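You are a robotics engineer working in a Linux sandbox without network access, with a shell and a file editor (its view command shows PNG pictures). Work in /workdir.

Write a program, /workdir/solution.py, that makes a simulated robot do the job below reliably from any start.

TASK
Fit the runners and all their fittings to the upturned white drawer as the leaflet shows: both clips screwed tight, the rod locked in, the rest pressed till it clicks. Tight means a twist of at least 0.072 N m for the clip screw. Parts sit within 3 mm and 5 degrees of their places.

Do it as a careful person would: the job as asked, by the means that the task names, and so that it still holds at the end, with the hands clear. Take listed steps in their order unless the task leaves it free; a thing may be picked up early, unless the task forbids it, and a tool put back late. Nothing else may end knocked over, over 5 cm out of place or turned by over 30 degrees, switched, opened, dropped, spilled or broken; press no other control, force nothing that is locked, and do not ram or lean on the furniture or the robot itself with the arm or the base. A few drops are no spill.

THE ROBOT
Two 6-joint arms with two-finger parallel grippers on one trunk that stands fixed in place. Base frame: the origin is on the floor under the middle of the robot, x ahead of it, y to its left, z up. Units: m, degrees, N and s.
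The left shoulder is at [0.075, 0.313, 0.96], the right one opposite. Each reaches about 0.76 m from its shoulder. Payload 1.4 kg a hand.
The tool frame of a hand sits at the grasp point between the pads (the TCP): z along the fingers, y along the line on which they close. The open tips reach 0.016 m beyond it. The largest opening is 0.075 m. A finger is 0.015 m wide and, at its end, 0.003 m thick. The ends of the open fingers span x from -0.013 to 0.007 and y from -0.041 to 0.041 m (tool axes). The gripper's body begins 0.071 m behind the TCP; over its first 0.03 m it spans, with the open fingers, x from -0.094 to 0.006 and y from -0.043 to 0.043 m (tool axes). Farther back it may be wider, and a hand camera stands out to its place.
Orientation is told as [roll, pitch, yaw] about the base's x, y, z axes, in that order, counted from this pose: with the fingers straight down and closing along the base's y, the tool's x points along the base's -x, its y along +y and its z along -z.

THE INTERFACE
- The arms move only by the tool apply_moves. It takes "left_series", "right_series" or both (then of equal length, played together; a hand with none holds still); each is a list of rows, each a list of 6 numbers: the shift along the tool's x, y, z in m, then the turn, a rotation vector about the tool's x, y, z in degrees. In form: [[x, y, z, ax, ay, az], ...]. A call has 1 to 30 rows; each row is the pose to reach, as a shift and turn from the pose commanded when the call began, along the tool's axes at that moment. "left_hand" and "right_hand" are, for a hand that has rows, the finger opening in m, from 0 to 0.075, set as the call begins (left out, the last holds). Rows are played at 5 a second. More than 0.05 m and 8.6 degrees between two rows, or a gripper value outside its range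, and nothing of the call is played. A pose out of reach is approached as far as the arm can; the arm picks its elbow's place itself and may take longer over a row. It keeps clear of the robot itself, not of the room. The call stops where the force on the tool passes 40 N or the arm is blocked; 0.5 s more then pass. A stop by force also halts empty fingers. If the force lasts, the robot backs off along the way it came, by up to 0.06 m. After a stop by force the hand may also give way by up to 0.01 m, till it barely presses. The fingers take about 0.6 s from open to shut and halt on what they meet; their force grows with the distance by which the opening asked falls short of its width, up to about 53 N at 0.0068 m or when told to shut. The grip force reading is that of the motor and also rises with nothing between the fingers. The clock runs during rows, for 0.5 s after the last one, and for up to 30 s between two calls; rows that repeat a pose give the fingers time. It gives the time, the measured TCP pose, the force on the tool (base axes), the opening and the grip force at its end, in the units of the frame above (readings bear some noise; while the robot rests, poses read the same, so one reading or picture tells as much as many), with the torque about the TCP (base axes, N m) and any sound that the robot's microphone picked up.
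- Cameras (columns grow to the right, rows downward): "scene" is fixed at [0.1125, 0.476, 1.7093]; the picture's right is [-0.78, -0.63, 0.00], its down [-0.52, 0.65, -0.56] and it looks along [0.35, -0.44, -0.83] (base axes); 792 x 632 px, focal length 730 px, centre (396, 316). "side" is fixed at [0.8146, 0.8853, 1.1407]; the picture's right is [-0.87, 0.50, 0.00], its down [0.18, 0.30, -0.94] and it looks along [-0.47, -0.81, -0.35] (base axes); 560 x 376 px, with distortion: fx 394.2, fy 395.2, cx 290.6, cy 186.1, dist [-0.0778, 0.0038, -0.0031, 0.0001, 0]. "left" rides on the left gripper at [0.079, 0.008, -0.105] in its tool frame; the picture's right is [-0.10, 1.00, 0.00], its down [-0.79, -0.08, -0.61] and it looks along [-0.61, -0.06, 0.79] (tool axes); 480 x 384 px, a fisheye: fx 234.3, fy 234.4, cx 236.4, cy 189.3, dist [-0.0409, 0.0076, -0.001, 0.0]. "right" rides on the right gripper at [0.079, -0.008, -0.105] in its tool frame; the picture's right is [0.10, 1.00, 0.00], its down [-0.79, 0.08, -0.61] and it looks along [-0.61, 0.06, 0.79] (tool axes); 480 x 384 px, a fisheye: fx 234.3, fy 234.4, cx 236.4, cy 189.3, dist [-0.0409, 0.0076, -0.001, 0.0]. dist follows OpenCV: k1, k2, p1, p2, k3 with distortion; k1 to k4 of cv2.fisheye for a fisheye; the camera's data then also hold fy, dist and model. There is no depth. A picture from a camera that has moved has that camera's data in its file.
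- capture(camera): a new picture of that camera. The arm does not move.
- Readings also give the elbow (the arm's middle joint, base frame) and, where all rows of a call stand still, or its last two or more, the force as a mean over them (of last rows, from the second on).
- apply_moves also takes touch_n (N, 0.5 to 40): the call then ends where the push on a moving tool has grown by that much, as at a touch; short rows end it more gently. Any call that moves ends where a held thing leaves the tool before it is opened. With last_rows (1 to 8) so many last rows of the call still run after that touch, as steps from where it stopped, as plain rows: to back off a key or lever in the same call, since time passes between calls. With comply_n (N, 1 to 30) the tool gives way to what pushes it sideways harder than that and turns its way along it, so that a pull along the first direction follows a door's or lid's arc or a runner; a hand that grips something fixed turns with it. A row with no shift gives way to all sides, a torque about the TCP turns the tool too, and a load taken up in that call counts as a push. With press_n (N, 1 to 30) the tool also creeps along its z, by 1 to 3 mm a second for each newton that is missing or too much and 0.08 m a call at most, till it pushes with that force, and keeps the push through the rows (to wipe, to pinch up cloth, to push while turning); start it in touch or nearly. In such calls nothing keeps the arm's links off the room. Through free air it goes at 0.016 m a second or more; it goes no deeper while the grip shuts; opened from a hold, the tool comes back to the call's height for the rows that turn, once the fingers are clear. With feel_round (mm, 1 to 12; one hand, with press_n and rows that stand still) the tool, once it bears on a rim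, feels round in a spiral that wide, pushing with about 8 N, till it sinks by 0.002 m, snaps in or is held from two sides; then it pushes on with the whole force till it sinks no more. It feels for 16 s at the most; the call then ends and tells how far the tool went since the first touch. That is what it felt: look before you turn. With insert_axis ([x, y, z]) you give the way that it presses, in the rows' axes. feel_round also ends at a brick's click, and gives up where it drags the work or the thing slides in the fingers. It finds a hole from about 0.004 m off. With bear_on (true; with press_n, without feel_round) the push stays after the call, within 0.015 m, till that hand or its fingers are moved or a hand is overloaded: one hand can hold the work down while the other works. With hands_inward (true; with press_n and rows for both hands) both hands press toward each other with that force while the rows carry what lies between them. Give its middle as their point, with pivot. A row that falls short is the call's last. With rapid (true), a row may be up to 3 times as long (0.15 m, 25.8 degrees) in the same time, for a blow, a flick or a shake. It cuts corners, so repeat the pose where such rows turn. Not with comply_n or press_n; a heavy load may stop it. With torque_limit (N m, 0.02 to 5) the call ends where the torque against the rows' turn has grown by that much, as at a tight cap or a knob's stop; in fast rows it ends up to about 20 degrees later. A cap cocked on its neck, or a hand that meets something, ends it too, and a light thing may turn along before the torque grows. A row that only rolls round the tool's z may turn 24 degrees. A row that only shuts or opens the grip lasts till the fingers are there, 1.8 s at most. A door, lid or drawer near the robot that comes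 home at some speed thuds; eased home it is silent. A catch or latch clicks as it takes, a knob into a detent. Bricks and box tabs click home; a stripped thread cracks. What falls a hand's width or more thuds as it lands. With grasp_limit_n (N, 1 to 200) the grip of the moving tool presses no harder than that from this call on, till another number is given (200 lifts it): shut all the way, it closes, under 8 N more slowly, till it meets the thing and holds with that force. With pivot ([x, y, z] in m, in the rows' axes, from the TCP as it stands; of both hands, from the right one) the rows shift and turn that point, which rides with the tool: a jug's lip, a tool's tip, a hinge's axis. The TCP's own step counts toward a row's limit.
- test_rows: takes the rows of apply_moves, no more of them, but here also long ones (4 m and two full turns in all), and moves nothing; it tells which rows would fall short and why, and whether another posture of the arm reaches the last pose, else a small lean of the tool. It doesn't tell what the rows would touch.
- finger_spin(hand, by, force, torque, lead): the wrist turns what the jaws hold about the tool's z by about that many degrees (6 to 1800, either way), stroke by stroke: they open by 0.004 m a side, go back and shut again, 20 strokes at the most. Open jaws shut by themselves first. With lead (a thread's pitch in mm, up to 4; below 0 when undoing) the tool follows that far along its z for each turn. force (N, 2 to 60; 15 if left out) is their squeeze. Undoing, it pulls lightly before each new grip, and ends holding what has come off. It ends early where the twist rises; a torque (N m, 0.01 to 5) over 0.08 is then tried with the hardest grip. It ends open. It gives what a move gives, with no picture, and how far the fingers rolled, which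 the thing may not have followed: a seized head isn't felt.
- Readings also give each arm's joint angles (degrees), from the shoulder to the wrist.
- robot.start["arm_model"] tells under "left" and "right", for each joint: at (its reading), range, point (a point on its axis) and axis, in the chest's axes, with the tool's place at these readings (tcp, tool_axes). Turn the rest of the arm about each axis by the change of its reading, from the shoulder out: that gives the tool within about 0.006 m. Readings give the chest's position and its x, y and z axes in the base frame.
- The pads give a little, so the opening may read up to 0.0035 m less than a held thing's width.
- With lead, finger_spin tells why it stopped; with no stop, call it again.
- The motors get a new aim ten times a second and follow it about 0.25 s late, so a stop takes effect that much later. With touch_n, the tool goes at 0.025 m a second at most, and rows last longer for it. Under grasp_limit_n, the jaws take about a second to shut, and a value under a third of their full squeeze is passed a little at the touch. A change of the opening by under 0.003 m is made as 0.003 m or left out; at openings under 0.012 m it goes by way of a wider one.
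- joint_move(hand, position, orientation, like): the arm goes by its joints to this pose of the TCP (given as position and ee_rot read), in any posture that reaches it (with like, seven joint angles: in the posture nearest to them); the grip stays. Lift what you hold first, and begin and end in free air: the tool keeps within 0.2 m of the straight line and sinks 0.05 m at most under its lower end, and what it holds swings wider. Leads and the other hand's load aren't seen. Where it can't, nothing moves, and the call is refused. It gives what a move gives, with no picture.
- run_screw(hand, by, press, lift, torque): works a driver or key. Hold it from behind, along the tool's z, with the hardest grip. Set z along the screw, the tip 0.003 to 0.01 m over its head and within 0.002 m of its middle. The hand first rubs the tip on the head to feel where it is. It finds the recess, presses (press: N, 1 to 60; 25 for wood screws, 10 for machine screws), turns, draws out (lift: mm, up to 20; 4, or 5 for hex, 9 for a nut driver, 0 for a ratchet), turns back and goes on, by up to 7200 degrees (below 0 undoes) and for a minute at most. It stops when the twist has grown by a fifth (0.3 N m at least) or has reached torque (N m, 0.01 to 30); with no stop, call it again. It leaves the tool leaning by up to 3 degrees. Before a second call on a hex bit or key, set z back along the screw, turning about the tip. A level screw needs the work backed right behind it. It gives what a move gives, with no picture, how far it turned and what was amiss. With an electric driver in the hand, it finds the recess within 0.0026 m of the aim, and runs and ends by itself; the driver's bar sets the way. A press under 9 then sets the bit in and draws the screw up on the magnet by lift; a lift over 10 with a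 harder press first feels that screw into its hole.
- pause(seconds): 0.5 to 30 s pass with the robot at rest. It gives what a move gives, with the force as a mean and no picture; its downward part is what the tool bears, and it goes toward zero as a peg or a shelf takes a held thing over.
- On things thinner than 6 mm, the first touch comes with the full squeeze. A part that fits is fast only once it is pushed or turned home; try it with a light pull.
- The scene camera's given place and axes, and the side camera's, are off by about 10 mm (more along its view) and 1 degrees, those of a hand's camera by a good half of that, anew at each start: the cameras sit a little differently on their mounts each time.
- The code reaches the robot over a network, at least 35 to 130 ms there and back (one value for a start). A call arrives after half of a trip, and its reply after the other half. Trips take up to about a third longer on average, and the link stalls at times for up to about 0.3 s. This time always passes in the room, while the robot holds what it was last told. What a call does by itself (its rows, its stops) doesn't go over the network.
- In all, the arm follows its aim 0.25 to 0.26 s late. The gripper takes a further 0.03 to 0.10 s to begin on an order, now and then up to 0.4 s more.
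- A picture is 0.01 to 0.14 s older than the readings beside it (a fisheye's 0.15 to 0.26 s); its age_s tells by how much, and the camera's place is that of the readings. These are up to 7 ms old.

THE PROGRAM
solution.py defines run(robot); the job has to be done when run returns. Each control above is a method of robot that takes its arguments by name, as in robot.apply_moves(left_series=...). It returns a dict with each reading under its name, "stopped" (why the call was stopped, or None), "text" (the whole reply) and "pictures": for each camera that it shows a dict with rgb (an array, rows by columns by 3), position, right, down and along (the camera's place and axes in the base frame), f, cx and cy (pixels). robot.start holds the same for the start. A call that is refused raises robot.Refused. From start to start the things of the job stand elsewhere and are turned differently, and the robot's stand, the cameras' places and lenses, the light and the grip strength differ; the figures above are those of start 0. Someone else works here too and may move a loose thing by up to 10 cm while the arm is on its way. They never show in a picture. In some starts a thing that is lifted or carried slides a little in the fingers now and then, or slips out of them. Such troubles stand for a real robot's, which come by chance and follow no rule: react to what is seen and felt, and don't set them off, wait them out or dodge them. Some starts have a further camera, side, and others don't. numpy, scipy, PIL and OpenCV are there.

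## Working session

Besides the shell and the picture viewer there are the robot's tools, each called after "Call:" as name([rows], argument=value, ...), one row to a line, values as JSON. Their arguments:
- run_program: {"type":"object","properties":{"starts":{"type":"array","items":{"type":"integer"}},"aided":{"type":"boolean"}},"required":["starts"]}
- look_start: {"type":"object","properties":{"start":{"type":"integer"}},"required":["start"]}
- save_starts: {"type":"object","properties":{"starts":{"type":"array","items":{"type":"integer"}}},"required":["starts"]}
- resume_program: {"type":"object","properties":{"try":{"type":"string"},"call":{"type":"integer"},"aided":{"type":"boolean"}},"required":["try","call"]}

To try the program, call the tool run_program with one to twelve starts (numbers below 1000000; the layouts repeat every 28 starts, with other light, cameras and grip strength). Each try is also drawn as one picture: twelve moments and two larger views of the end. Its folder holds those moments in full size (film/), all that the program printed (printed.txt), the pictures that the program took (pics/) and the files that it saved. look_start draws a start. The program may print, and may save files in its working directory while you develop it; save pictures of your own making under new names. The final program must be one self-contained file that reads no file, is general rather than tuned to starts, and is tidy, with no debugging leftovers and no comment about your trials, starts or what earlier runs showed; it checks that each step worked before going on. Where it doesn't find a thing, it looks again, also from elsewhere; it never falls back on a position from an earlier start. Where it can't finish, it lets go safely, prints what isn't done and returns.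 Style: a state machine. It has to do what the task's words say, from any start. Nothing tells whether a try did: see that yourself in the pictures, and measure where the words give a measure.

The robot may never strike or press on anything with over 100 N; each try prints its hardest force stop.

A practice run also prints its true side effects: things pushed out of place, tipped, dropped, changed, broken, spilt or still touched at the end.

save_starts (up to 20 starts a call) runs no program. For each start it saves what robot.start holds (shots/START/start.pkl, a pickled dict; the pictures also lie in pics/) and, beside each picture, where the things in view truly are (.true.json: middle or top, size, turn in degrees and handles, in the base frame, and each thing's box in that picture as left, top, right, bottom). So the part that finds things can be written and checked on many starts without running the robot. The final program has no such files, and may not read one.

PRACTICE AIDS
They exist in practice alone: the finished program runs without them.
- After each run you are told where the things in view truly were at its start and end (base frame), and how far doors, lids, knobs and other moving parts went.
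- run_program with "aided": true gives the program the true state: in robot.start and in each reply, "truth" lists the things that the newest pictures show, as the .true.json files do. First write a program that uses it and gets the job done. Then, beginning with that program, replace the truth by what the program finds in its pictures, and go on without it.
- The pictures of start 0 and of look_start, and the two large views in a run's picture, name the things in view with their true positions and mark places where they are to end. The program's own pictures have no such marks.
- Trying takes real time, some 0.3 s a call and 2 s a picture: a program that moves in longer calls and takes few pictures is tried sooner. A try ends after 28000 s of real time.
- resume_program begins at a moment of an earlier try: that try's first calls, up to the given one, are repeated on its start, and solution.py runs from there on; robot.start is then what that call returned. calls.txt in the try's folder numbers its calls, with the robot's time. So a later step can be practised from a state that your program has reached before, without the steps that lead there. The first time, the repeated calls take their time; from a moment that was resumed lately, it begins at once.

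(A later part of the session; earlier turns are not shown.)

```bash
cd /workdir; cat src/e_arm.py src/f_scene.py
```

```text
# ---------------------------------------------------------------- one arm

PLAY = np.radians([0.35, 1.2, 0.9, 0.7, 0.55, 0.6])
SPRING = vec(80, 80, 80, 10, 10, 10)
SHAKE = PLAY * vec(1, -1, 1, -1, 1, 1)
FLOOR = LOW + vec(0.02, 0.02, 0.33, 0.02, 0.02, 0.02)


class Calibration:
    """Learns the true tool pose, in the board frame, for the joint angles that are read.

    The state holds the base's pose, joint offsets, the tool's offset, backlash, sag and a local remainder.
    """

    SPREAD = np.r_[[0.025, 0.025, 0.012], np.radians([1, 1, 2]), np.radians([0.6, 1.0, 1.0, 3.5, 2.0, 1.5]), [0.003, 0.003, 0.005],
                   np.radians([1.0] * 3), np.radians([0.08] * 6), np.radians([0, 1.5, 1.5, 4.0, 2.0, 0])]
    USUAL = np.r_[np.zeros(14), 0.004, np.zeros(3), np.radians([0.22, 0.08, 0.03, 0.08, 0.13, 0.08, 0, 2.0, -1.0, 5.0, 2.5, 0])]
    LOCAL = np.r_[[0.0006] * 3, np.radians([0.12] * 3)]

    def __init__(self, hand, board):
        self.hand, self.start, self.pivot = hand, inv(board), vec(0, 0.2 * SIGN[hand], 0.1)
        self.x = np.r_[self.USUAL, np.zeros(6)]
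        self.P = np.diag(np.r_[self.SPREAD, self.LOCAL] ** 2)
        self.last, self.base = None, self.start

    def _kept(self, q):
        return 0.0 if self.last is None else math.exp(-norm(q - self.last) / 0.5)

    def _bent(self, q, lag=0.0):
        return q + self.x[6:12] + self.x[18:24] * np.tanh(lag / PLAY) + self.x[24:30] * levers(q)

    def _features(self, q, lag):
        T, none = self.true(q, lag), np.zeros((3, 3))
        J, R = np.kron(np.eye(2), self.base[:3, :3]) @ jacobian(self.hand, self._bent(q[None], lag)[0]), T[:3, :3]
        lever = np.cross(np.eye(3), T[:3, 3] - self.pivot).T
        return np.hstack([np.r_[np.eye(3), none], np.r_[lever, np.eye(3)], J, np.r_[R, none], np.r_[none, R],
                          J * np.tanh(lag / PLAY), J * levers(q[None])])

    def doubt(self, q):
        F = self._features(q, 0.0)
        return F @ self.P[:-6, :-6] @ F.T + np.diag(self.LOCAL ** 2)

    def true_many(self, q, lag=0.0):
        R, p = forward_many(self.hand, self._bent(q, lag))
        return self.base[:3, :3] @ R @ exp3(self.x[15:18]), apply(self.base, p + R @ self.x[12:15])

    def true(self, q, lag=0.0):
        (R,), (p,) = self.true_many(q[None], lag)
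        return nudge(self._kept(q) * self.x[-6:], p) @ pose(R, p)

    def joints_many(self, R, p):
        """Joint angles, and their room, at which the tool truly has these many poses."""
        back = inv(self.base)
        R = back[:3, :3] @ R @ exp3(-self.x[15:18])
        q = bent = solve_many(self.hand, R, apply(back, p) - R @ self.x[12:15])
        for _ in range(3):
            q = q + bent - self._bent(q)
        return q, np.where(bent[:, 2] > FORE_BEND + 0.05, room_of(self.hand, q), -10)

    def joints(self, T):
        q = self.joints_many(T[None, :3, :3], T[None, :3, 3])[0][0]
        T = nudge(-self._kept(q) * self.x[-6:], T[:3, 3]) @ T
        return self.joints_many(T[None, :3, :3], T[None, :3, 3])[0][0]

    def learn(self, q, lag, T, covariance):
        kept = self._kept(q)
        fade = np.r_[np.ones(len(self.x) - 6), [kept] * 6]
        self.x, self.P, self.last = self.x * fade, self.P * np.outer(fade, fade), q
        self.P[-6:, -6:] += np.diag(self.LOCAL ** 2 * (1.03 - kept ** 2))
        H, expected = np.c_[self._features(q, lag), np.eye(6)], self.true(q, lag)
        miss = offset_of(T @ inv(expected), expected[:3, 3])
        if miss @ np.linalg.solve(H @ self.P @ H.T + covariance, miss) > 40:
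            self.P[:2, :2] += np.outer(miss[:2], miss[:2])
        gain = self.P @ H.T @ np.linalg.inv(H @ self.P @ H.T + covariance)
        self.x, self.P = self.x + gain @ miss, self.P - gain @ H @ self.P
        self.base = nudge(self.x[:6], self.pivot) @ self.start


class Arm:
    """Moves one hand. Its joints are soft springs with friction, so fine moves shake them loose."""

    def __init__(self, robot, hand, board):
        self.robot, self.hand, self.side = robot, hand, SIGN[hand]
        self.gripper, self.calibration = Gripper(hand), Calibration(hand, board)
        self.mount = self.gripper.camera
        self.opening, self.heard, self.bias = WIDEST, [], np.zeros(6)
        self.rest = solve(hand, pose(DOWN, (0.27, 0.42 * self.side, 0.97)))
        self.take(robot.start)
        self.command = self.read

    def take(self, reply):
        self.reply, self.read = reply, read_pose(self.hand, reply)
        self.q = solve(self.hand, self.read)
        if reply.get('heard'):
            self.heard.append(str(reply['heard']))
        self.width, self.squeeze = reply[self.hand + '_grip_width'], reply[self.hand + '_grasp_force']
        self.force = np.array(reply.get(self.hand + '_mean force', reply[self.hand + '_ft_force']))

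    def lag(self):
        return np.clip(self.q - solve(self.hand, self.command), -2 * PLAY, 2 * PLAY)

    def pose(self):
        return self.calibration.true(self.q, self.lag())

    def joints_for(self, T):
        return self.calibration.joints(T)

    def play(self, path, opening=None, **options):
        """Commands these joint angles in turn, one a row; tells whether all were played."""
        poses = []
        for q in path:
            T, before = forward(self.hand, np.clip(q, FLOOR, HIGH - 0.02)), poses[-1] if poses else self.command
            shift, swing = gap(before, T)
            n = int(max(shift / 0.048, swing / 8.3)) + 1
            poses += [blend(before, T, (i + 1) / n) for i in range(n)]
        if opening is not None:
            self.opening = options[self.hand + '_hand'] = float(np.clip(opening, 0, WIDEST))
        for first in range(0, len(poses), 30):
            rows = poses[first:first + 30]
            self.take(self.robot.apply_moves(**{self.hand + '_series': rows_of(self.command, rows)}, **options))
            self.command = self.read if self.reply['stopped'] else rows[-1]
            if self.reply['stopped']:
                return False
            short = [str(v).split('(')[0] for k, v in self.reply.items() if 'out of reach' in k]
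            if short and str(len(rows)) in short[0].replace(',', ' ').split():
                self.catch_up()
                return False
        return True

    def catch_up(self):
        """Finds the commanded pose again after a row fell short: shaken, the arm comes to rest on it."""
        rows = [forward(self.hand, q) for q in self.shaken([self.q] * 6) + [self.q]]
        self.take(self.robot.apply_moves(**{self.hand + '_series': rows_of(self.read, rows)}))
        self.command = self.read

    def hold(self, rows=1, opening=None, **options):
        return self.play([solve(self.hand, self.command)] * rows, opening, **options)

    def glide(self, goals, opening=None, rest=2, pace=1.0):
        """Goes through these joint angles, straight in joint space."""
        path, q = [], solve(self.hand, self.command)
        for goal in goals:
            middle = [forward(self.hand, q + (goal - q) * s) for s in (0, 0.5, 1)]
            shift, swing = np.add(gap(*middle[:2]), gap(*middle[1:]))
            n = int(max(shift / 0.04, swing / 7.5, np.abs(goal - q).max() / 0.2) / pace) + 1
            path += [q + (goal - q) * (i + 1) / n for i in range(n)]
            q = goal
        return self.play(path + [q] * rest, opening)

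    @staticmethod
    def shaken(centres, first=1.5, last=0.7):
        """Rows that swing every joint about these centres by about its friction's play."""
        sizes = np.linspace(first, last, len(centres))
        return [q + (-1) ** i * size * SHAKE for i, (q, size) in enumerate(zip(centres, sizes)) for _ in (0, 1)]

    def settle(self, T, swings=6, opening=None):
        """Comes to rest at the true pose T in free air, with no friction left in the joints."""
        q = self.joints_for(T) - self.bias
        done = self.play(self.shaken([q] * swings) + [q], opening)
        self.bias = np.clip(self.bias + 0.4 * (self.q - q - self.bias), -0.5 * PLAY, 0.5 * PLAY)
        return done

    def pushing(self, T, force, point):
        """The command that makes the tool, held at T, push with this force through this point."""
        q = self.joints_for(T)
        return q - self.bias + jacobian(self.hand, q).T @ np.r_[force, np.cross(point - T[:3, 3], force)] / SPRING

    def view(self):
        view = View(self.robot.capture(camera=self.hand)['pictures'][self.hand])
        view.T = self.pose() @ self.mount
        view.own = self.gripper.bodies(self.width, inv(self.mount))
        return view

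    def find_mount(self, picture):
        """Takes the camera's true place on the gripper from the outlines of the fingers."""
        view = View(picture)
        view.T = self.gripper.camera
        bodies = self.gripper.bodies(self.width)
        fits = [Fit([view], bodies, [], view.T[:3, 3], stiffness(0.003, 0.5), start, (10, 8, 6, 4, 2, 1.5))
                for start in best_swings(view, bodies, [], 16, keep=3)]
        self.mount = inv(max(fits, key=lambda fit: fit.score).M) @ view.T

# ---------------------------------------------------------------- what is known of the scene

class Part:
    """One part: where it belongs, where it is (T) and in what state: slot, loose, lost, held, set or home."""

    def __init__(self, kind, hand):
        self.kind, self.hand, self.side = kind, hand, SIGN[hand]
        self.name = kind.name if kind.name == 'rod' else f'{hand} {kind.name}'
        self.shape = Shape(mirrored(kind.solids(self.side), self.side), 3 if kind.name in ('runner', 'rod') else 1.5)
        flip = vec(1, self.side, 1) * MM
        self.slot = pose(None, kind.slot * flip)
        self.seat = pose(turn(EZ, 90) if kind.name == 'rod' else None, kind.seat * flip)
        self.T, self.state = self.slot, 'slot'
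        self.axis = EX if kind.name == 'rod' else EZ if kind.folds == ROUND else None
        spins = [np.eye(3)] if self.axis is None else [turn(self.axis, a) for a in range(0, 360, 15)]
        self.twins = np.array([turn(EZ, a) @ R for a in (0, 180)[:max(kind.folds, 1)] for R in spins])
        self.hull = self.shape.V[ConvexHull(self.shape.V).vertices]
        self.weight = np.average([s.V.mean(0) for s in self.shape.solids], 0, [ConvexHull(s.V).volume for s in self.shape.solids])
        self.rests = self._rests()

    def _rests(self):
        """The part's downward directions when it lies on a flat top, each with the tilt that it then survives."""
        V = self.hull
        if self.axis is not None:
            V = V[np.abs(V[:, 1]) < 0.01 * MM]
            V = np.vstack([V + 0.05 * EY, V - 0.05 * EY])
        hull, rests = ConvexHull(V), []
        for e in hull.equations:
            height = -(e[:3] @ self.weight + e[3])
            if any(between(e[:3], d) < 2 for down, _ in rests for d in self.twins @ down) or height > 0.04:
                continue
            flat = (V[np.abs(V @ e[:3] + e[3]) < 0.05 * MM] - self.weight) @ facing(e[:3]).T
            margin = math.degrees(math.atan2(-ConvexHull(flat[:, :2]).equations[:, 2].max(), height))
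            if margin > 2:
                rests.append((e[:3], margin))
        return rests

    def body(self, T=None):
        return Body(self.shape, self.T if T is None else T, self.name)

    def nearest(self, T, goal):
        """Of the poses that look the same as T, the one nearest to goal."""
        R = max(T[:3, :3] @ self.twins, key=lambda R: np.sum(R * goal[:3, :3]))
        if self.axis is not None:
            R = R @ exp3(self.axis * (log3(R.T @ goal[:3, :3]) @ self.axis))
        return pose(R, T[:3, 3])

    def apart(self, A, B):
        """How far the part's farthest point moves from one pose to the other."""
        return float(np.linalg.norm(apply(self.nearest(A, B), self.hull) - apply(B, self.hull), axis=1).max())


def facing(down):
    """The least turn that makes this direction point down."""
    axis = np.cross(down, -EZ)
    return turn(axis if norm(axis) > 1e-6 else EY, between(down, -EZ))


class Scene:
    def __init__(self):
        self.table = Body(Shape(table_solids(), 20), np.eye(4), 'table')
        self.board = Body(Shape(board_solids(), 4), np.eye(4), 'board')
        self.driver = Body(Shape(driver_solids(), 10), np.eye(4), 'driver')
        self.drawer = Body(Shape(drawer_solids(), 3), np.eye(4), 'drawer')
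        self.parts = [Part(kind, hand) for kind in KINDS.values() for hand in SIGN if (kind.name, hand) != ('rod', 'right')]

    def part(self, kind, hand):
        return next(p for p in self.parts if p.kind.name == kind and p.hand == hand)

    def bodies(self, *states, without=None):
        return [p.body() for p in self.parts if p.state in states and p is not without]

    def landmarks(self, without=None):
        return [self.board, self.drawer] + self.bodies('slot', 'home', without=without)

    def surroundings(self, without=None):
        return [self.table, self.driver] + self.bodies('loose', 'set', without=without)

    def locate(self, view, covariance, without=None, start=None):
        """Corrects a view's pose by the board and what is fixed on it; covariance is about the camera's place."""
        moving, fixed, eye = self.landmarks(without), self.surroundings(without), view.T[:3, 3]
        prior = np.linalg.inv(covariance)
        spread = view.focal[0] * (math.sqrt(np.trace(covariance[3:, 3:])) + math.sqrt(np.trace(covariance[:3, :3])) / 0.2)
        best = Fit([view], moving, fixed, eye, prior, start, (4, 2.5, 1.5)) if spread < 8 or start is not None else None
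        if best is None or best.score < 0.5:
            rolls = (-4, -2, 0, 2, 4) if spread > 12 else (0,)
            for start in best_swings(view, moving, fixed, min(max(2 * spread, 10), 36), rolls, 3):
                fit = Fit([view], moving, fixed, eye, prior / 4, start, (10, 8, 6, 4, 2.5, 1.5))
                best = fit if best is None or fit.score > best.score else best
                if best.score > 0.6:
                    break
        return best


def about(covariance, old, new):
    """The covariance of a shift and turn about one point, told about another."""
    A = np.eye(6)
    A[:3, 3:] = np.cross(np.eye(3), new - old).T
    return A @ covariance @ A.T


def look(arm, scene, without=None):
    """A picture from the hand whose pose is found from the scene; the arm learns from it."""
    view, tool = arm.view(), arm.pose()
    eye = view.T[:3, 3]
    covariance = 4 * about(arm.calibration.doubt(arm.q), tool[:3, 3], eye)
    start = search_board(view, scene, np.eye(4), 0.09, 8)[1] if arm.calibration.last is None else None
    fit = scene.locate(view, covariance, without, start)
    view.placed = fit.score > 0.42 and fit.count > 60
    view.score = fit.score
    if view.placed:
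        view.T = inv(fit.M) @ view.T
        tool = view.T @ inv(arm.mount)
        arm.calibration.learn(arm.q, arm.lag(), tool, about(fit.covariance, eye, tool[:3, 3]))
    view.tool = tool
    return view


def search_board(view, scene, middle, reach, swing):
    """The score and the pose of the board that fits the view best, within this reach and swing of a pose."""
    bodies = [scene.board, scene.drawer]
    edges = Edges(view, [b.moved(middle) for b in bodies], [scene.table.moved(middle)] + view.riders(), 150)
    if len(edges) < 20:
        return 0.0, middle
    steps = np.linspace(-reach, reach, 41 if reach < 0.1 else 61)
    shifts = np.array([[x, y, 0] for x in steps for y in steps])
    places, totals = [], []
    for yaw in np.linspace(-swing, swing, 2 * round(swing / 3) + 1):
        M = nudge(np.r_[0, 0, 0, 0, 0, math.radians(yaw)], middle[:3, 3])
        P, _, normal = edges.place(M)
        pixels = view.project((P[:, None] + shifts).reshape(-1, 3))
        pure = edges.response(pixels.reshape(len(P), -1, 2), normal, 2.5)[1] * view.inside(pixels).reshape(len(P), -1)
        totals.append(edges.weight @ (pure ** 2 / (pure ** 2 + 2.0 ** 2)))
        places += [shifted(M @ middle, shift) for shift in shifts]
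    found = []
    for i in np.argsort(-np.concatenate(totals))[:200]:
        if len(found) < 4 and all(gap(places[i], T)[0] > 0.1 * reach + 0.005 for _, T, _ in found):
            fit = Fit([view], [b.moved(places[i]) for b in bodies], [], places[i][:3, 3], stiffness(0.02, 2),
                      None, (14, 10, 8, 6, 4, 2.5, 1.5))
            found.append((fit.score * (fit.count > 150), places[i], fit.M @ places[i]))
    return max(found, key=lambda f: f[0])[::2]


def find_board(pictures, scene):
    """The board's pose in the base frame from the first picture that shows it, or None."""
    for camera in ('scene', 'side', 'left', 'right'):
        if camera in pictures:
            view = View(pictures[camera])
            score, T = search_board(view, scene, pose(None, (0.45, 0, TABLE_HEIGHT)), 0.24, 18)
            if score > 0.35:
                eye = view.T[:3, 3]
                ray = T[:3, 3] - eye
                return pose(turn(EZ, math.degrees(math.atan2(T[1, 0], T[0, 0]))), eye + ray * (TABLE_HEIGHT - eye[2]) / ray[2])
    return None
```

```bash
cd /workdir; cat src/g_space.py src/i_find.py
```

```text
# ---------------------------------------------------------------- free space

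MARGINS = (0.5, 1.5, 2.5, 4, 6, 9, 13, 18)
HEADROOM = (0.3, 0.7, 1.0, 1.2, 4, 8, 12, 17)
BALLS = (21, 35, 47)
CORNER, CELLS = vec(-0.48, -0.68), (940, 1360)
TRAVEL = 5


def hand_points():
    """Points on a hand's skin in mm, with the finger that carries each and how much extra room it wants."""
    rows = []
    profile = np.array(FINGER)[::-1]
    for z in (TIP / MM, 8, 5, 2, -1, -4, -8, -13, -18, -24, -30, -37, -45, -53, -62, -71):
        near, far, a, b, c, d = (np.interp(z, profile[:, 0], profile[:, k]) for k in range(1, 7))
        zone = int(z < -6) + int(z < -32)
        for s in np.linspace(0, 1, 2 + int((near - far) / (7, 10, 20)[zone])):
            skin = [c + s * (d - c)] + [a + s * (b - a)] * (s in (0, 1))
            rows += [[near + s * (far - near), side * y, z, side, zone] for y in skin for side in (1, -1)]
    rows += [[x, y, z, 0, 2] for x in (-94, -69, -44, -19, 6) for y in (-43, 0, 43) for z in (-71, -86, -101) if y or x in (-94, 6)]
    rows += [[-88, 0, -115, 0, 2], [10, 0, -114, 0, 3], [35, 0, -114, 0, 3], [58, 0, -114, 0, 3]]
    return np.array(sorted(rows, key=lambda row: row[4]), np.float32)


SKIN = hand_points()
TIP_SKIN = int((SKIN[:, 4] == 0).sum())


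def skin_at(R, p, opening, rows=SKIN):
    points = (rows[:, :3] * MM) @ R.transpose(0, 2, 1).astype(np.float32) + p[:, None].astype(np.float32)
    return points + rows[:, 3:4] * (R[:, :, 1] * (np.asarray(opening) / 2).reshape(-1, 1)).astype(np.float32)[:, None]


def paint_heights(heights, bodies):
    for body in bodies:
        for s in body.shape.solids:
            if s.flat:
                continue
            V = apply(body.T, s.V)
            low = np.clip(np.floor((V[:, :2].min(0) - CORNER) / MM), 0, CELLS).astype(int)
            high = np.clip(np.ceil((V[:, :2].max(0) - CORNER) / MM), 0, CELLS).astype(int)
            x, y = (CORNER[k] + (np.arange(low[k], high[k]) + 0.5) * MM for k in (0, 1))
            top, bottom = np.full((len(x), len(y)), 1.0), np.full((len(x), len(y)), -1.0)
            for n, d in zip(s.N @ body.T[:3, :3].T, s.D):
                level = -(d - n @ body.T[:3, 3] + n[0] * x[:, None] + n[1] * y) / (n[2] if abs(n[2]) > 1e-5 else 1e-5)
                top, bottom = (np.minimum(top, level), bottom) if n[2] > -1e-5 else (top, np.maximum(bottom, level))
            window = heights[low[0]:high[0], low[1]:high[1]]
            np.maximum(window, np.where(top >= bottom, top * 1e4, -1000).astype(np.int16), out=window)
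    return heights


def ground_heights():
    """The table with the leaflets behind the board and the room's sides, in tenths of a mm."""
    x, y = np.meshgrid(*[CORNER[k] / MM + np.arange(CELLS[k]) + 0.5 for k in (0, 1)], indexing='ij')
    heights = np.where(x > -196, 0.0, -100.0)
    behind = x - np.where(y > -5, 285, 232)
    heights = np.where(behind > 0, np.minimum(1.74 * behind, 270), heights)
    heights[(y > 640) & (x > -196)] = 100
    heights[y < -645] = 600
    return (heights * 10).astype(np.int16)


def disk(radius):
    s = np.arange(-int(radius + 0.5), int(radius + 0.5) + 1)
    return (np.hypot(s[:, None], s) <= radius + 0.5).astype(np.uint8)


class Space:
    """Height maps of what stands on the table, grown by several margins."""

    def __init__(self, ground, bodies):
        self.heights = grown = paint_heights(ground.copy(), bodies)
        self.fine = np.empty((len(MARGINS), *CELLS), np.int16)
        reached = 0
        for k, (margin, headroom) in enumerate(zip(MARGINS, HEADROOM)):
            grown, reached = cv2.dilate(grown, disk(int(margin + 0.5) - reached)), int(margin + 0.5)
            self.fine[k] = grown + int(10 * headroom)
        small = cv2.dilate(self.heights, np.ones((4, 4), np.uint8), anchor=(0, 0))[::4, ::4]
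        self.coarse = np.array([np.max([cv2.dilate(small, disk(s * r / 4)) + int(10 * r * math.sqrt(1 - max(s - 0.2, 0) ** 2))
                                        for s in (0.3, 0.55, 0.8, 1.0)], 0) for r in BALLS])

    @staticmethod
    def cells(points, size=1):
        i, j = (np.clip(((points[..., k] - CORNER[k]) * (1000 / size)).astype(np.int32), 0, CELLS[k] // size - 1) for k in (0, 1))
        return i * (CELLS[1] // size) + j

    def height(self, points, level=None):
        return (self.heights if level is None else self.fine[level]).ravel()[self.cells(np.asarray(points))] * 1e-4

    def levels(self, points, zones, most):
        """For each set of points, how many of the margins it keeps: 0 means that it strikes something."""
        cells, z = self.cells(points) + zones * self.heights.size, points[..., 2] * 1e4
        kept, alive = np.zeros(len(points), int), np.arange(len(points))
        for level in range(most):
            at = np.minimum(cells[alive] + level * self.heights.size, cells[alive] % self.heights.size + self.fine[1:].size)
            alive = alive[(z[alive] > self.fine.ravel()[at]).all(1)]
            kept[alive] += 1
        return kept

    def clearance(self, hand, R, p, q, opening, most=4, spare=0.0):
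        """The number of margins that the hand keeps at each of these poses."""
        opening = np.broadcast_to(opening, len(p))
        centres, sizes = balls_at(hand, R, p, q), np.array([0, 1, 1, 2, 2, 2])
        over = centres[..., 2] - self.coarse.ravel()[self.cells(centres, 4) + sizes * self.coarse[0].size] * 1e-4
        kept = np.where(over.min(1) > spare, most, 0)
        for rows in (SKIN[:TIP_SKIN], SKIN[TIP_SKIN:]):
            alive = np.flatnonzero(kept)
            for i in np.array_split(alive, 1 + len(alive) // 2000):
                kept[i] = np.minimum(kept[i], self.levels(skin_at(R[i], p[i], opening[i], rows), rows[:, 4].astype(np.int32), most))
        return kept

    def sight(self, eyes, point):
        """Whether the point can be seen from each of these places."""
        s = np.r_[np.arange(0.004, 0.04, 0.004), np.arange(0.04, 0.2, 0.01)]
        ways = (eyes - point) / np.linalg.norm(eyes - point, axis=1, keepdims=True)
        line = point + ways[:, None] * s[:, None]
        return (line[..., 2] > self.height(line)).all(1)


def stack(poses):
    poses = np.asarray(poses)
    return poses[:, :3, :3], poses[:, :3, 3]


def route(arm, space, goal, load=None):
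    """Joint angles to pass on the way to the joint angles goal, clear of everything; load is points in the tool frame."""
    hand, start = arm.hand, arm.q

    def raised(q, height, back):
        T = forward(hand, q)
        inward = unit((shoulder(hand) - T[:3, 3]) * vec(1, 1, 0))
        return np.clip(solve(hand, shifted(T, height * EZ + back * inward)), FLOOR + 0.06, HIGH - 0.06)

    def kept(stops):
        path = np.vstack([np.linspace(a, b, 2 + int(np.abs(b - a).max() / 0.03)) for a, b in zip(stops, stops[1:])])
        R, p = arm.calibration.true_many(path)
        levels = space.clearance(hand, R, p, path, arm.opening, TRAVEL + 1, 0.006)
        if load is not None:
            levels = np.minimum(levels, space.levels(load @ R.transpose(0, 2, 1) + p[:, None], 0, TRAVEL + 1))
        ends = [np.linalg.norm(p - p[k], axis=1) + 0.15 * np.abs(path - path[k]).max(1) for k in (0, -1)]
        wanted = np.minimum(np.minimum(levels[0] + ends[0] // 0.02, levels[-1] + ends[1] // 0.02), TRAVEL + 1)
        room = room_of(hand, path)
        cramped = np.maximum(min(room[0], room[-1], 2.0) - 0.5 - room, 0).sum()
        return float(np.sum(np.maximum(wanted - levels, 0) ** 2 * (1 + 3 * (levels < 2))) + cramped)

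    plans = [[start, goal]]
    low = [forward(hand, q)[2, 3] - TABLE_HEIGHT for q in (start, goal)]
    for top in (0.06, 0.1, 0.14, 0.18, 0.22, 0.27):
        for back in (0.0, 0.05, -0.06, -0.12):
            lifts = [[raised(q, h, back * (h > 0.03)) for h in sorted({min(top - z, 0.03), top - z}) if h > 0]
                     for q, z in zip((start, goal), low)]
            plans.append([start] + lifts[0] + lifts[1][::-1] + [goal])
    for top in (0.2, 0.27):
        lifts = [raised(q, max(top - z, 0), 0) for q, z in zip((start, goal), low)]
        plans.append([start, lifts[0], arm.rest, lifts[1], goal])
    faults = []
    for plan in plans:
        faults.append(kept(plan))
        if faults[-1] == 0:
            break
    return plans[int(np.argmin(faults))][1:], min(faults)


def attitudes(leans, step):
    """Tool orientations: every lean in every direction, with every roll."""
    turns = [turn(EZ, a) @ turn(EY, -lean) @ turn(EZ, roll - a) @ DOWN for lean in leans
             for a in np.arange(0, 360, 360 / max(1, round(360 * math.sin(math.radians(lean)) / step)))
             for roll in np.arange(-180, 180, step)]
    return np.array(turns)


VIEW_ATTITUDES = attitudes((0, 15, 30, 45, 60), 20)
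VIEW_RAYS = np.array([[0, -0.15, 1], [0, -0.5, 1], [0.45, -0.25, 1], [-0.45, -0.25, 1], [0, 0.1, 1]])


def viewpoint(arm, space, point, distance, others=(), steep=1.0):
    """Joint angles from which the hand's camera sees the point well, and from another side than the others did."""
    rays = VIEW_RAYS / np.linalg.norm(VIEW_RAYS, axis=1, keepdims=True)
    spots = np.vstack([apply(arm.mount, rays * distance * s) for s in (1, 1.25, 1.6, 2.1)])
    R = np.repeat(VIEW_ATTITUDES, len(spots), 0)
    p = point - (VIEW_ATTITUDES @ spots.T).transpose(0, 2, 1).reshape(-1, 3)
    q, room = arm.calibration.joints_many(R, p)
    eyes = p + R @ arm.mount[:3, 3]
    far = np.linalg.norm(eyes - point, axis=1)
    ways = (eyes - point) / far[:, None]
    cost = 3 * np.log(far / distance) + steep * 3 * (1 - ways[:, 2]) + 0.5 * np.abs(q - arm.q).max(1) \
        + np.tile([0, 0.2, 0.3, 0.3, 0.3], len(p) // len(rays))
    for eye in others:
        cost += 4 * np.exp(-(np.degrees(np.arccos(np.clip(ways @ unit(eye - point), -1, 1))) / 32) ** 2)
    order = np.flatnonzero(room > 4)
    order = order[np.argsort(cost[order])][:1500]
    if not len(order):
        return None
    free = space.clearance(arm.hand, R[order], p[order], q[order], WIDEST, TRAVEL + 2, 0.012) > TRAVEL + 1
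    hidden = sum(~space.sight(eyes[order], point + d * EZ) for d in (0.0, 0.006, 0.014))
    total = cost[order] + hidden + 100 * ~free
    return q[order[total.argmin()]] if total.min() < 50 else None


# ---------------------------------------------------------------- finding parts

WOOD, NEUTRAL, RED, ORANGE, BLUE = range(5)
WOODEN = ('table', 'board', 'block', 'walnut', 'pit')
FAMILY = np.array([WOOD if name in WOODEN else {'red': RED, 'orange': ORANGE, 'blue': BLUE}.get(name, NEUTRAL) for name in PAINTS])
TINTS = {'board': (0, 0, 0), 'table': (-0.2, -0.26, -0.26), 'white': (0.17, 0.3, 0.54)}
LIGHTNESS = {'black': -1.05, 'steel': -0.2, 'grey': -0.25, 'ivory': 0.1}


def main_paint(part):
    return part.shape.solids[0].paint


def colours_of(view, bodies):
    """Each pixel's colour family and lightness, judged against the wood and the drawer in the same picture."""
    if view.colours is None:
        logs = np.log(cv2.GaussianBlur(view.rgb, (0, 0), 0.7) + 3)
        y, x = np.mgrid[4:view.height:8, 4:view.width:8].reshape(2, -1)
        rays = view.rays(np.c_[x, y])
        depth, _, _, paint, _ = cast(view.T[:3, 3], rays, bodies)
        paint[~view.inside(np.c_[x, y]) | ~on_table(view.T[:3, 3] + rays * np.minimum(depth, 9)[:, None])] = 0
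        known = [logs[y, x][paint == PAINT[name]] - tint for name, tint in TINTS.items()]
        known = np.vstack(known) if sum(map(len, known)) > 10 else np.log(COLOURS[[PAINT['board']]])
        logs -= np.median(known - known[:, 1:2], 0) + np.median(known[:, 1])
        red, blue = logs[..., 0] - logs[..., 1], logs[..., 2] - logs[..., 1]
        cool, light = blue - red, logs[..., 1]
        rules = [(red > 0.26) & (blue < -0.55 * red) & (cool < np.interp(light, (-1.8, -0.8), (-1.3, -0.55))), (red > 0.5), cool > 0.75,
                 cool > np.interp(light, (-1.9, -1.5, -1.15, -0.5), (-0.25, -0.12, 0.02, 0.16))]
        view.colours = np.select(rules, [ORANGE, RED, BLUE, NEUTRAL], WOOD).astype(np.uint8), light
    return view.colours


def on_table(points):
    """Whether points lie where nothing but the table and the job's things is to be seen."""
    x, y = points[:, 0], points[:, 1]
    behind = np.where(y > 0, 0.283, 0.235) + 0.2 * (np.abs(y) > 0.54)
    return (points[:, 2] > -0.001) & (x > -0.1945) & (x < behind) & (y > -0.6) & (y < 0.58)


class Patch:
    """The pixels of a view round a place: what is known to lie there, and where something else shows."""

    def __init__(self, view, scene, part=None, centre=None, radius=None):
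        bodies = scene.landmarks(part) + scene.surroundings(part) + view.riders()
        family, light = colours_of(view, bodies)
        self.view, self.eye = view, view.T[:3, 3]
        low, high = vec(0, 0), vec(view.width, view.height)
        if centre is not None:
            middle, reach = view.project(centre)[0], 1.15 * view.focal[0] * radius / max(norm(centre - self.eye), 0.05) + 3
            low, high = np.clip(middle - reach, low, high - 4), np.clip(middle + reach, low + 4, high)
        window = np.s_[int(low[1]):int(high[1]), int(low[0]):int(high[0])]
        y, x = np.mgrid[window]
        self.size, self.pixels = x.shape, np.c_[x.ravel(), y.ravel()].astype(float)
        self.rays = view.rays(self.pixels)
        self.depth, _, _, paint, normal = cast(self.eye, self.rays, bodies)
        self.behind = self.eye + self.rays * np.minimum(self.depth, 9)[:, None]
        fair = view.inside(self.pixels) & on_table(self.behind) & self._shrunk(self.depth > 0.095, 4)
        wood = self._shrunk(fair & (FAMILY[paint] == WOOD) & (paint > 0))
        white = self._shrunk(fair & (paint == PAINT['white']) & (normal[:, 2] > 0.9))
        self.light, shows = light[window].ravel(), family[window].ravel()
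        dark = self.light < (np.median(self.light[white]) if white.any() else 0) - 0.45
        self.plain = wood | white
        self.shows = np.where(wood | white & ((shows != NEUTRAL) | dark), shows, WOOD)
        self.shows[white & (shows == WOOD) & dark] = NEUTRAL
        self.family = shows

    def _shrunk(self, mask, by=2):
        return cv2.erode(mask.reshape(self.size).astype(np.uint8), disk(by)).ravel() > 0

    def blobs(self, family):
        """The connected areas of one colour family, as lists of pixel numbers."""
        mask = cv2.morphologyEx((self.shows == family).reshape(self.size).astype(np.uint8), cv2.MORPH_OPEN, disk(0.9))
        count, labels = cv2.connectedComponents(cv2.dilate(mask, disk(1.4)))
        labels = (labels * mask).ravel()
        at = np.flatnonzero(labels)
        return [at[labels[at] == k] for k in range(1, count)]

    def drawn(self, body):
        """The pixels in which the body would show, and the colour family of each."""
        depth, _, _, paint, _ = cast(self.eye, self.rays, [body])
        return depth < self.depth + 0.001, FAMILY[paint]

    def cover(self, body):
        """How many of the body's pixels lie before a plain background, and how many of those have its colours."""
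        drawn, family = self.drawn(body)
        drawn &= self.plain
        return vec(drawn.sum(), (self.shows == family)[drawn].sum())


class Spot:
    """A place where a picture shows something that isn't accounted for."""

    def __init__(self, patch, pixels, family):
        behind = patch.behind[pixels]
        ray = unit(patch.rays[pixels].mean(0))
        self.ground = float(np.percentile(behind[:, 2], 30))
        far = (self.ground + 0.007 - patch.eye[2]) / min(ray[2], -0.05)
        self.place, self.family, self.far = patch.eye + far * ray, family, far
        self.area = len(pixels) * (far / patch.view.focal[0]) ** 2
        self.light = float(np.median(patch.light[pixels]))
        self.girth = math.sqrt(np.linalg.eigvalsh(np.cov(patch.pixels[pixels].T))[0] + 0.1) * 4 * far / patch.view.focal[0]

    def unlike(self, part):
        """How badly the spot's size and shade suit the part."""
        paint = main_paint(part)
        if FAMILY[paint] != self.family:
            return math.inf
        size = math.log(self.area / (0.22 * ConvexHull(part.hull).area))
        shade = self.light - LIGHTNESS.get(list(PAINTS)[paint], self.light)
        return (size / (1.1 if size < 0 else 0.5)) ** 2 + (shade / 0.55) ** 2 + self.far / 0.25


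def spots_in(view, scene, part=None):
    patch = Patch(view, scene, part)
    spots = [Spot(patch, pixels, family) for family in (NEUTRAL, RED, ORANGE, BLUE) for pixels in patch.blobs(family) if len(pixels) > 14]
    return [s for s in spots if s.area > 25 * MM * MM and s.girth > 0.0045 and s.far < 0.42]


def even_turns(step):
    """Downward directions spread evenly over the sphere."""
    n = int(41253 / step ** 2)
    z, a = 1 - (2 * np.arange(n) + 1) / n, np.arange(n) * math.pi * (3 - math.sqrt(5))
    return np.c_[np.sqrt(1 - z * z) * np.cos(a), np.sqrt(1 - z * z) * np.sin(a), z]


def orientations(part):
    """Orientations to try for a loose part, with a mark on those in which it lies flat."""
    if part.axis is None:
        downs = even_turns(13)
    else:
        downs = np.array([turn(EY, a) @ part.axis for a in range(0, 181, 6)])
    yaws = lambda step: np.array([turn(EZ, a) for a in range(0, 360, step)])
    flat = np.vstack([yaws(4) @ facing(down) for down, _ in part.rests])
    others = np.vstack([yaws(12) @ facing(down) for down in downs])
    return np.vstack([flat, others]), np.arange(len(flat) + len(others)) < len(flat)


class Sighting:
    """The pose of a part near a place, from its outline and edges in some views."""

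    def __init__(self, part, views, scene, space, place):
        self.part, self.views, self.space = part, views, space
        self.fixed = scene.landmarks(part) + scene.surroundings(part)
        self.patches = [Patch(v, scene, part, place, 1.5 * part.shape.radius + 0.012) for v in views]
        self.masks = [self._mask(patch, place) for patch in self.patches]
        self.score, self.lead, self.T = 0.0, 0.0, None
        if max(mask.sum() for mask in self.masks) < 20:
            return
        self.ranked = sorted((self.polished(T, flat) for T, flat in self._guesses()), key=lambda found: -found[0])
        self.score, self.T = self.ranked[0][:2]
        self.lead = self.score - max([s for s, T, *_ in self.ranked if part.apart(T, self.T) > 0.004], default=0.0)

    def _mask(self, patch, place):
        mask, way = np.zeros(len(patch.pixels), bool), unit(place - patch.eye)
        blobs = patch.blobs(FAMILY[main_paint(self.part)])
        misses = [np.linalg.norm(patch.rays[b] - way, axis=1).min() * norm(place - patch.eye) for b in blobs]
        near = [(len(b) / (1 + (miss / 0.006) ** 2), i) for i, (b, miss) in enumerate(zip(blobs, misses)) if miss < 0.02]
        if near:
            first = blobs[max(near)[1]]
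            for b in blobs:
                spread = np.linalg.norm(patch.rays[b] - patch.rays[first].mean(0), axis=1).max() * norm(place - patch.eye)
                mask[b] = b is first or (spread < self.part.shape.radius and len(b) > 8)
        return mask

    def _tangents(self):
        """Planes through the cameras that touch the outline, and whether the part surely ends there."""
        normals, offsets, sure, grounds = [], [], [], []
        for patch, mask in zip(self.patches, self.masks):
            if mask.sum() < 20:
                continue
            px, ground = patch.pixels[mask], np.percentile(patch.behind[mask, 2], 20)
            hidden = (~patch.plain | (patch.behind[:, 2] > ground + 0.003)) & ~mask
            hidden = cv2.dilate(hidden.reshape(patch.size).astype(np.uint8), disk(2)).ravel()[mask] > 0
            grounds.append(ground)
            for a in np.arange(16) * math.pi / 8:
                u = vec(math.cos(a), math.sin(a))
                i = (px @ u).argmax()
                edge = px[i] + 0.5 * u
                rays = patch.view.rays(np.array([edge, edge + vec(-u[1], u[0])]))
                normals.append(unit(np.cross(rays[1], rays[0])))
                offsets.append(normals[-1] @ patch.eye)
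                sure.append(not hidden[i])
        return np.array(normals), np.array(offsets), np.array(sure), min(grounds)

    def _guesses(self):
        part, family = self.part, FAMILY[main_paint(self.part)]
        N, D, sure, ground = self._tangents()
        V = np.vstack([s.V for s in part.shape.solids if FAMILY[s.paint] == family])
        V = V[ConvexHull(V).vertices].astype(np.float32)
        R, flat = orientations(part)
        reach = np.vstack([((N @ some).astype(np.float32) @ V.T).max(2) for some in np.array_split(R, 1 + len(R) // 500)])
        A, b = np.vstack([N, EZ]), np.c_[D - reach, ground - (R[:, 2] @ part.hull.T).min(1)]
        weight = np.r_[np.where(sure, 1, 0.02), 6.0]
        p = b * weight @ A @ np.linalg.inv(A.T @ (A * weight[:, None]))
        miss = (p @ A.T - b) / MM
        miss[:, :-1] = np.where(sure, miss[:, :-1], np.minimum(miss[:, :-1], 0))
        cost = np.log1p((miss / 0.8) ** 2).mean(1)
        corners = part.hull[::1 + len(part.hull) // 24] @ R.transpose(0, 2, 1) + p[:, None]
        cost += 0.5 * (corners[..., 2] < self.space.height(corners) - 0.003).mean(1)
        guesses = []
        for wanted, count in ((flat, 5), (~flat, 11)):
            for i in np.flatnonzero(wanted)[np.argsort(cost[wanted])][:400]:
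                T = pose(R[i], p[i])
                if len(guesses) < count and all(angle(part.nearest(T, G)[:3, :3].T @ G[:3, :3]) > 22 for G, _ in guesses):
                    guesses.append((T, flat[i]))
        return guesses

    def polished(self, T, flat):
        """A guess moved on to the pictures' edges, with its score."""
        part = self.part
        prior = stiffness((0.0015, 0.0015, 0.0004), (1.5, 1.5, 8)) if flat else stiffness((0.0015, 0.0015, 0.001), 8)
        body = part.body(T)
        fit = Fit(self.views, [body], self.fixed, body.centre(), prior, None, (4, 2.5, 1.5), 150)
        T = fit.M @ T
        both = either = 0
        for patch, mask in zip(self.patches, self.masks):
            drawn, family = patch.drawn(part.body(T))
            drawn &= patch.plain
            both += (drawn & (patch.shows == family)).sum()
            either += (drawn | mask).sum()
        overlap = both / max(either, 1)
        corners = apply(T, part.hull)
        lowest = (corners[:, 2] - self.space.height(corners)).min()
        leans = self.space.height(corners, 2).max() > corners[:, 2].min() + 0.005
        unlikely = 0.0 if flat else 0.02 if leans else 0.08
        return 0.6 * overlap + 0.4 * fit.score - unlikely - 0.02 * min(max(abs(lowest) / MM - 1.5, 0), 2), T, overlap, fit.score, flat
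```

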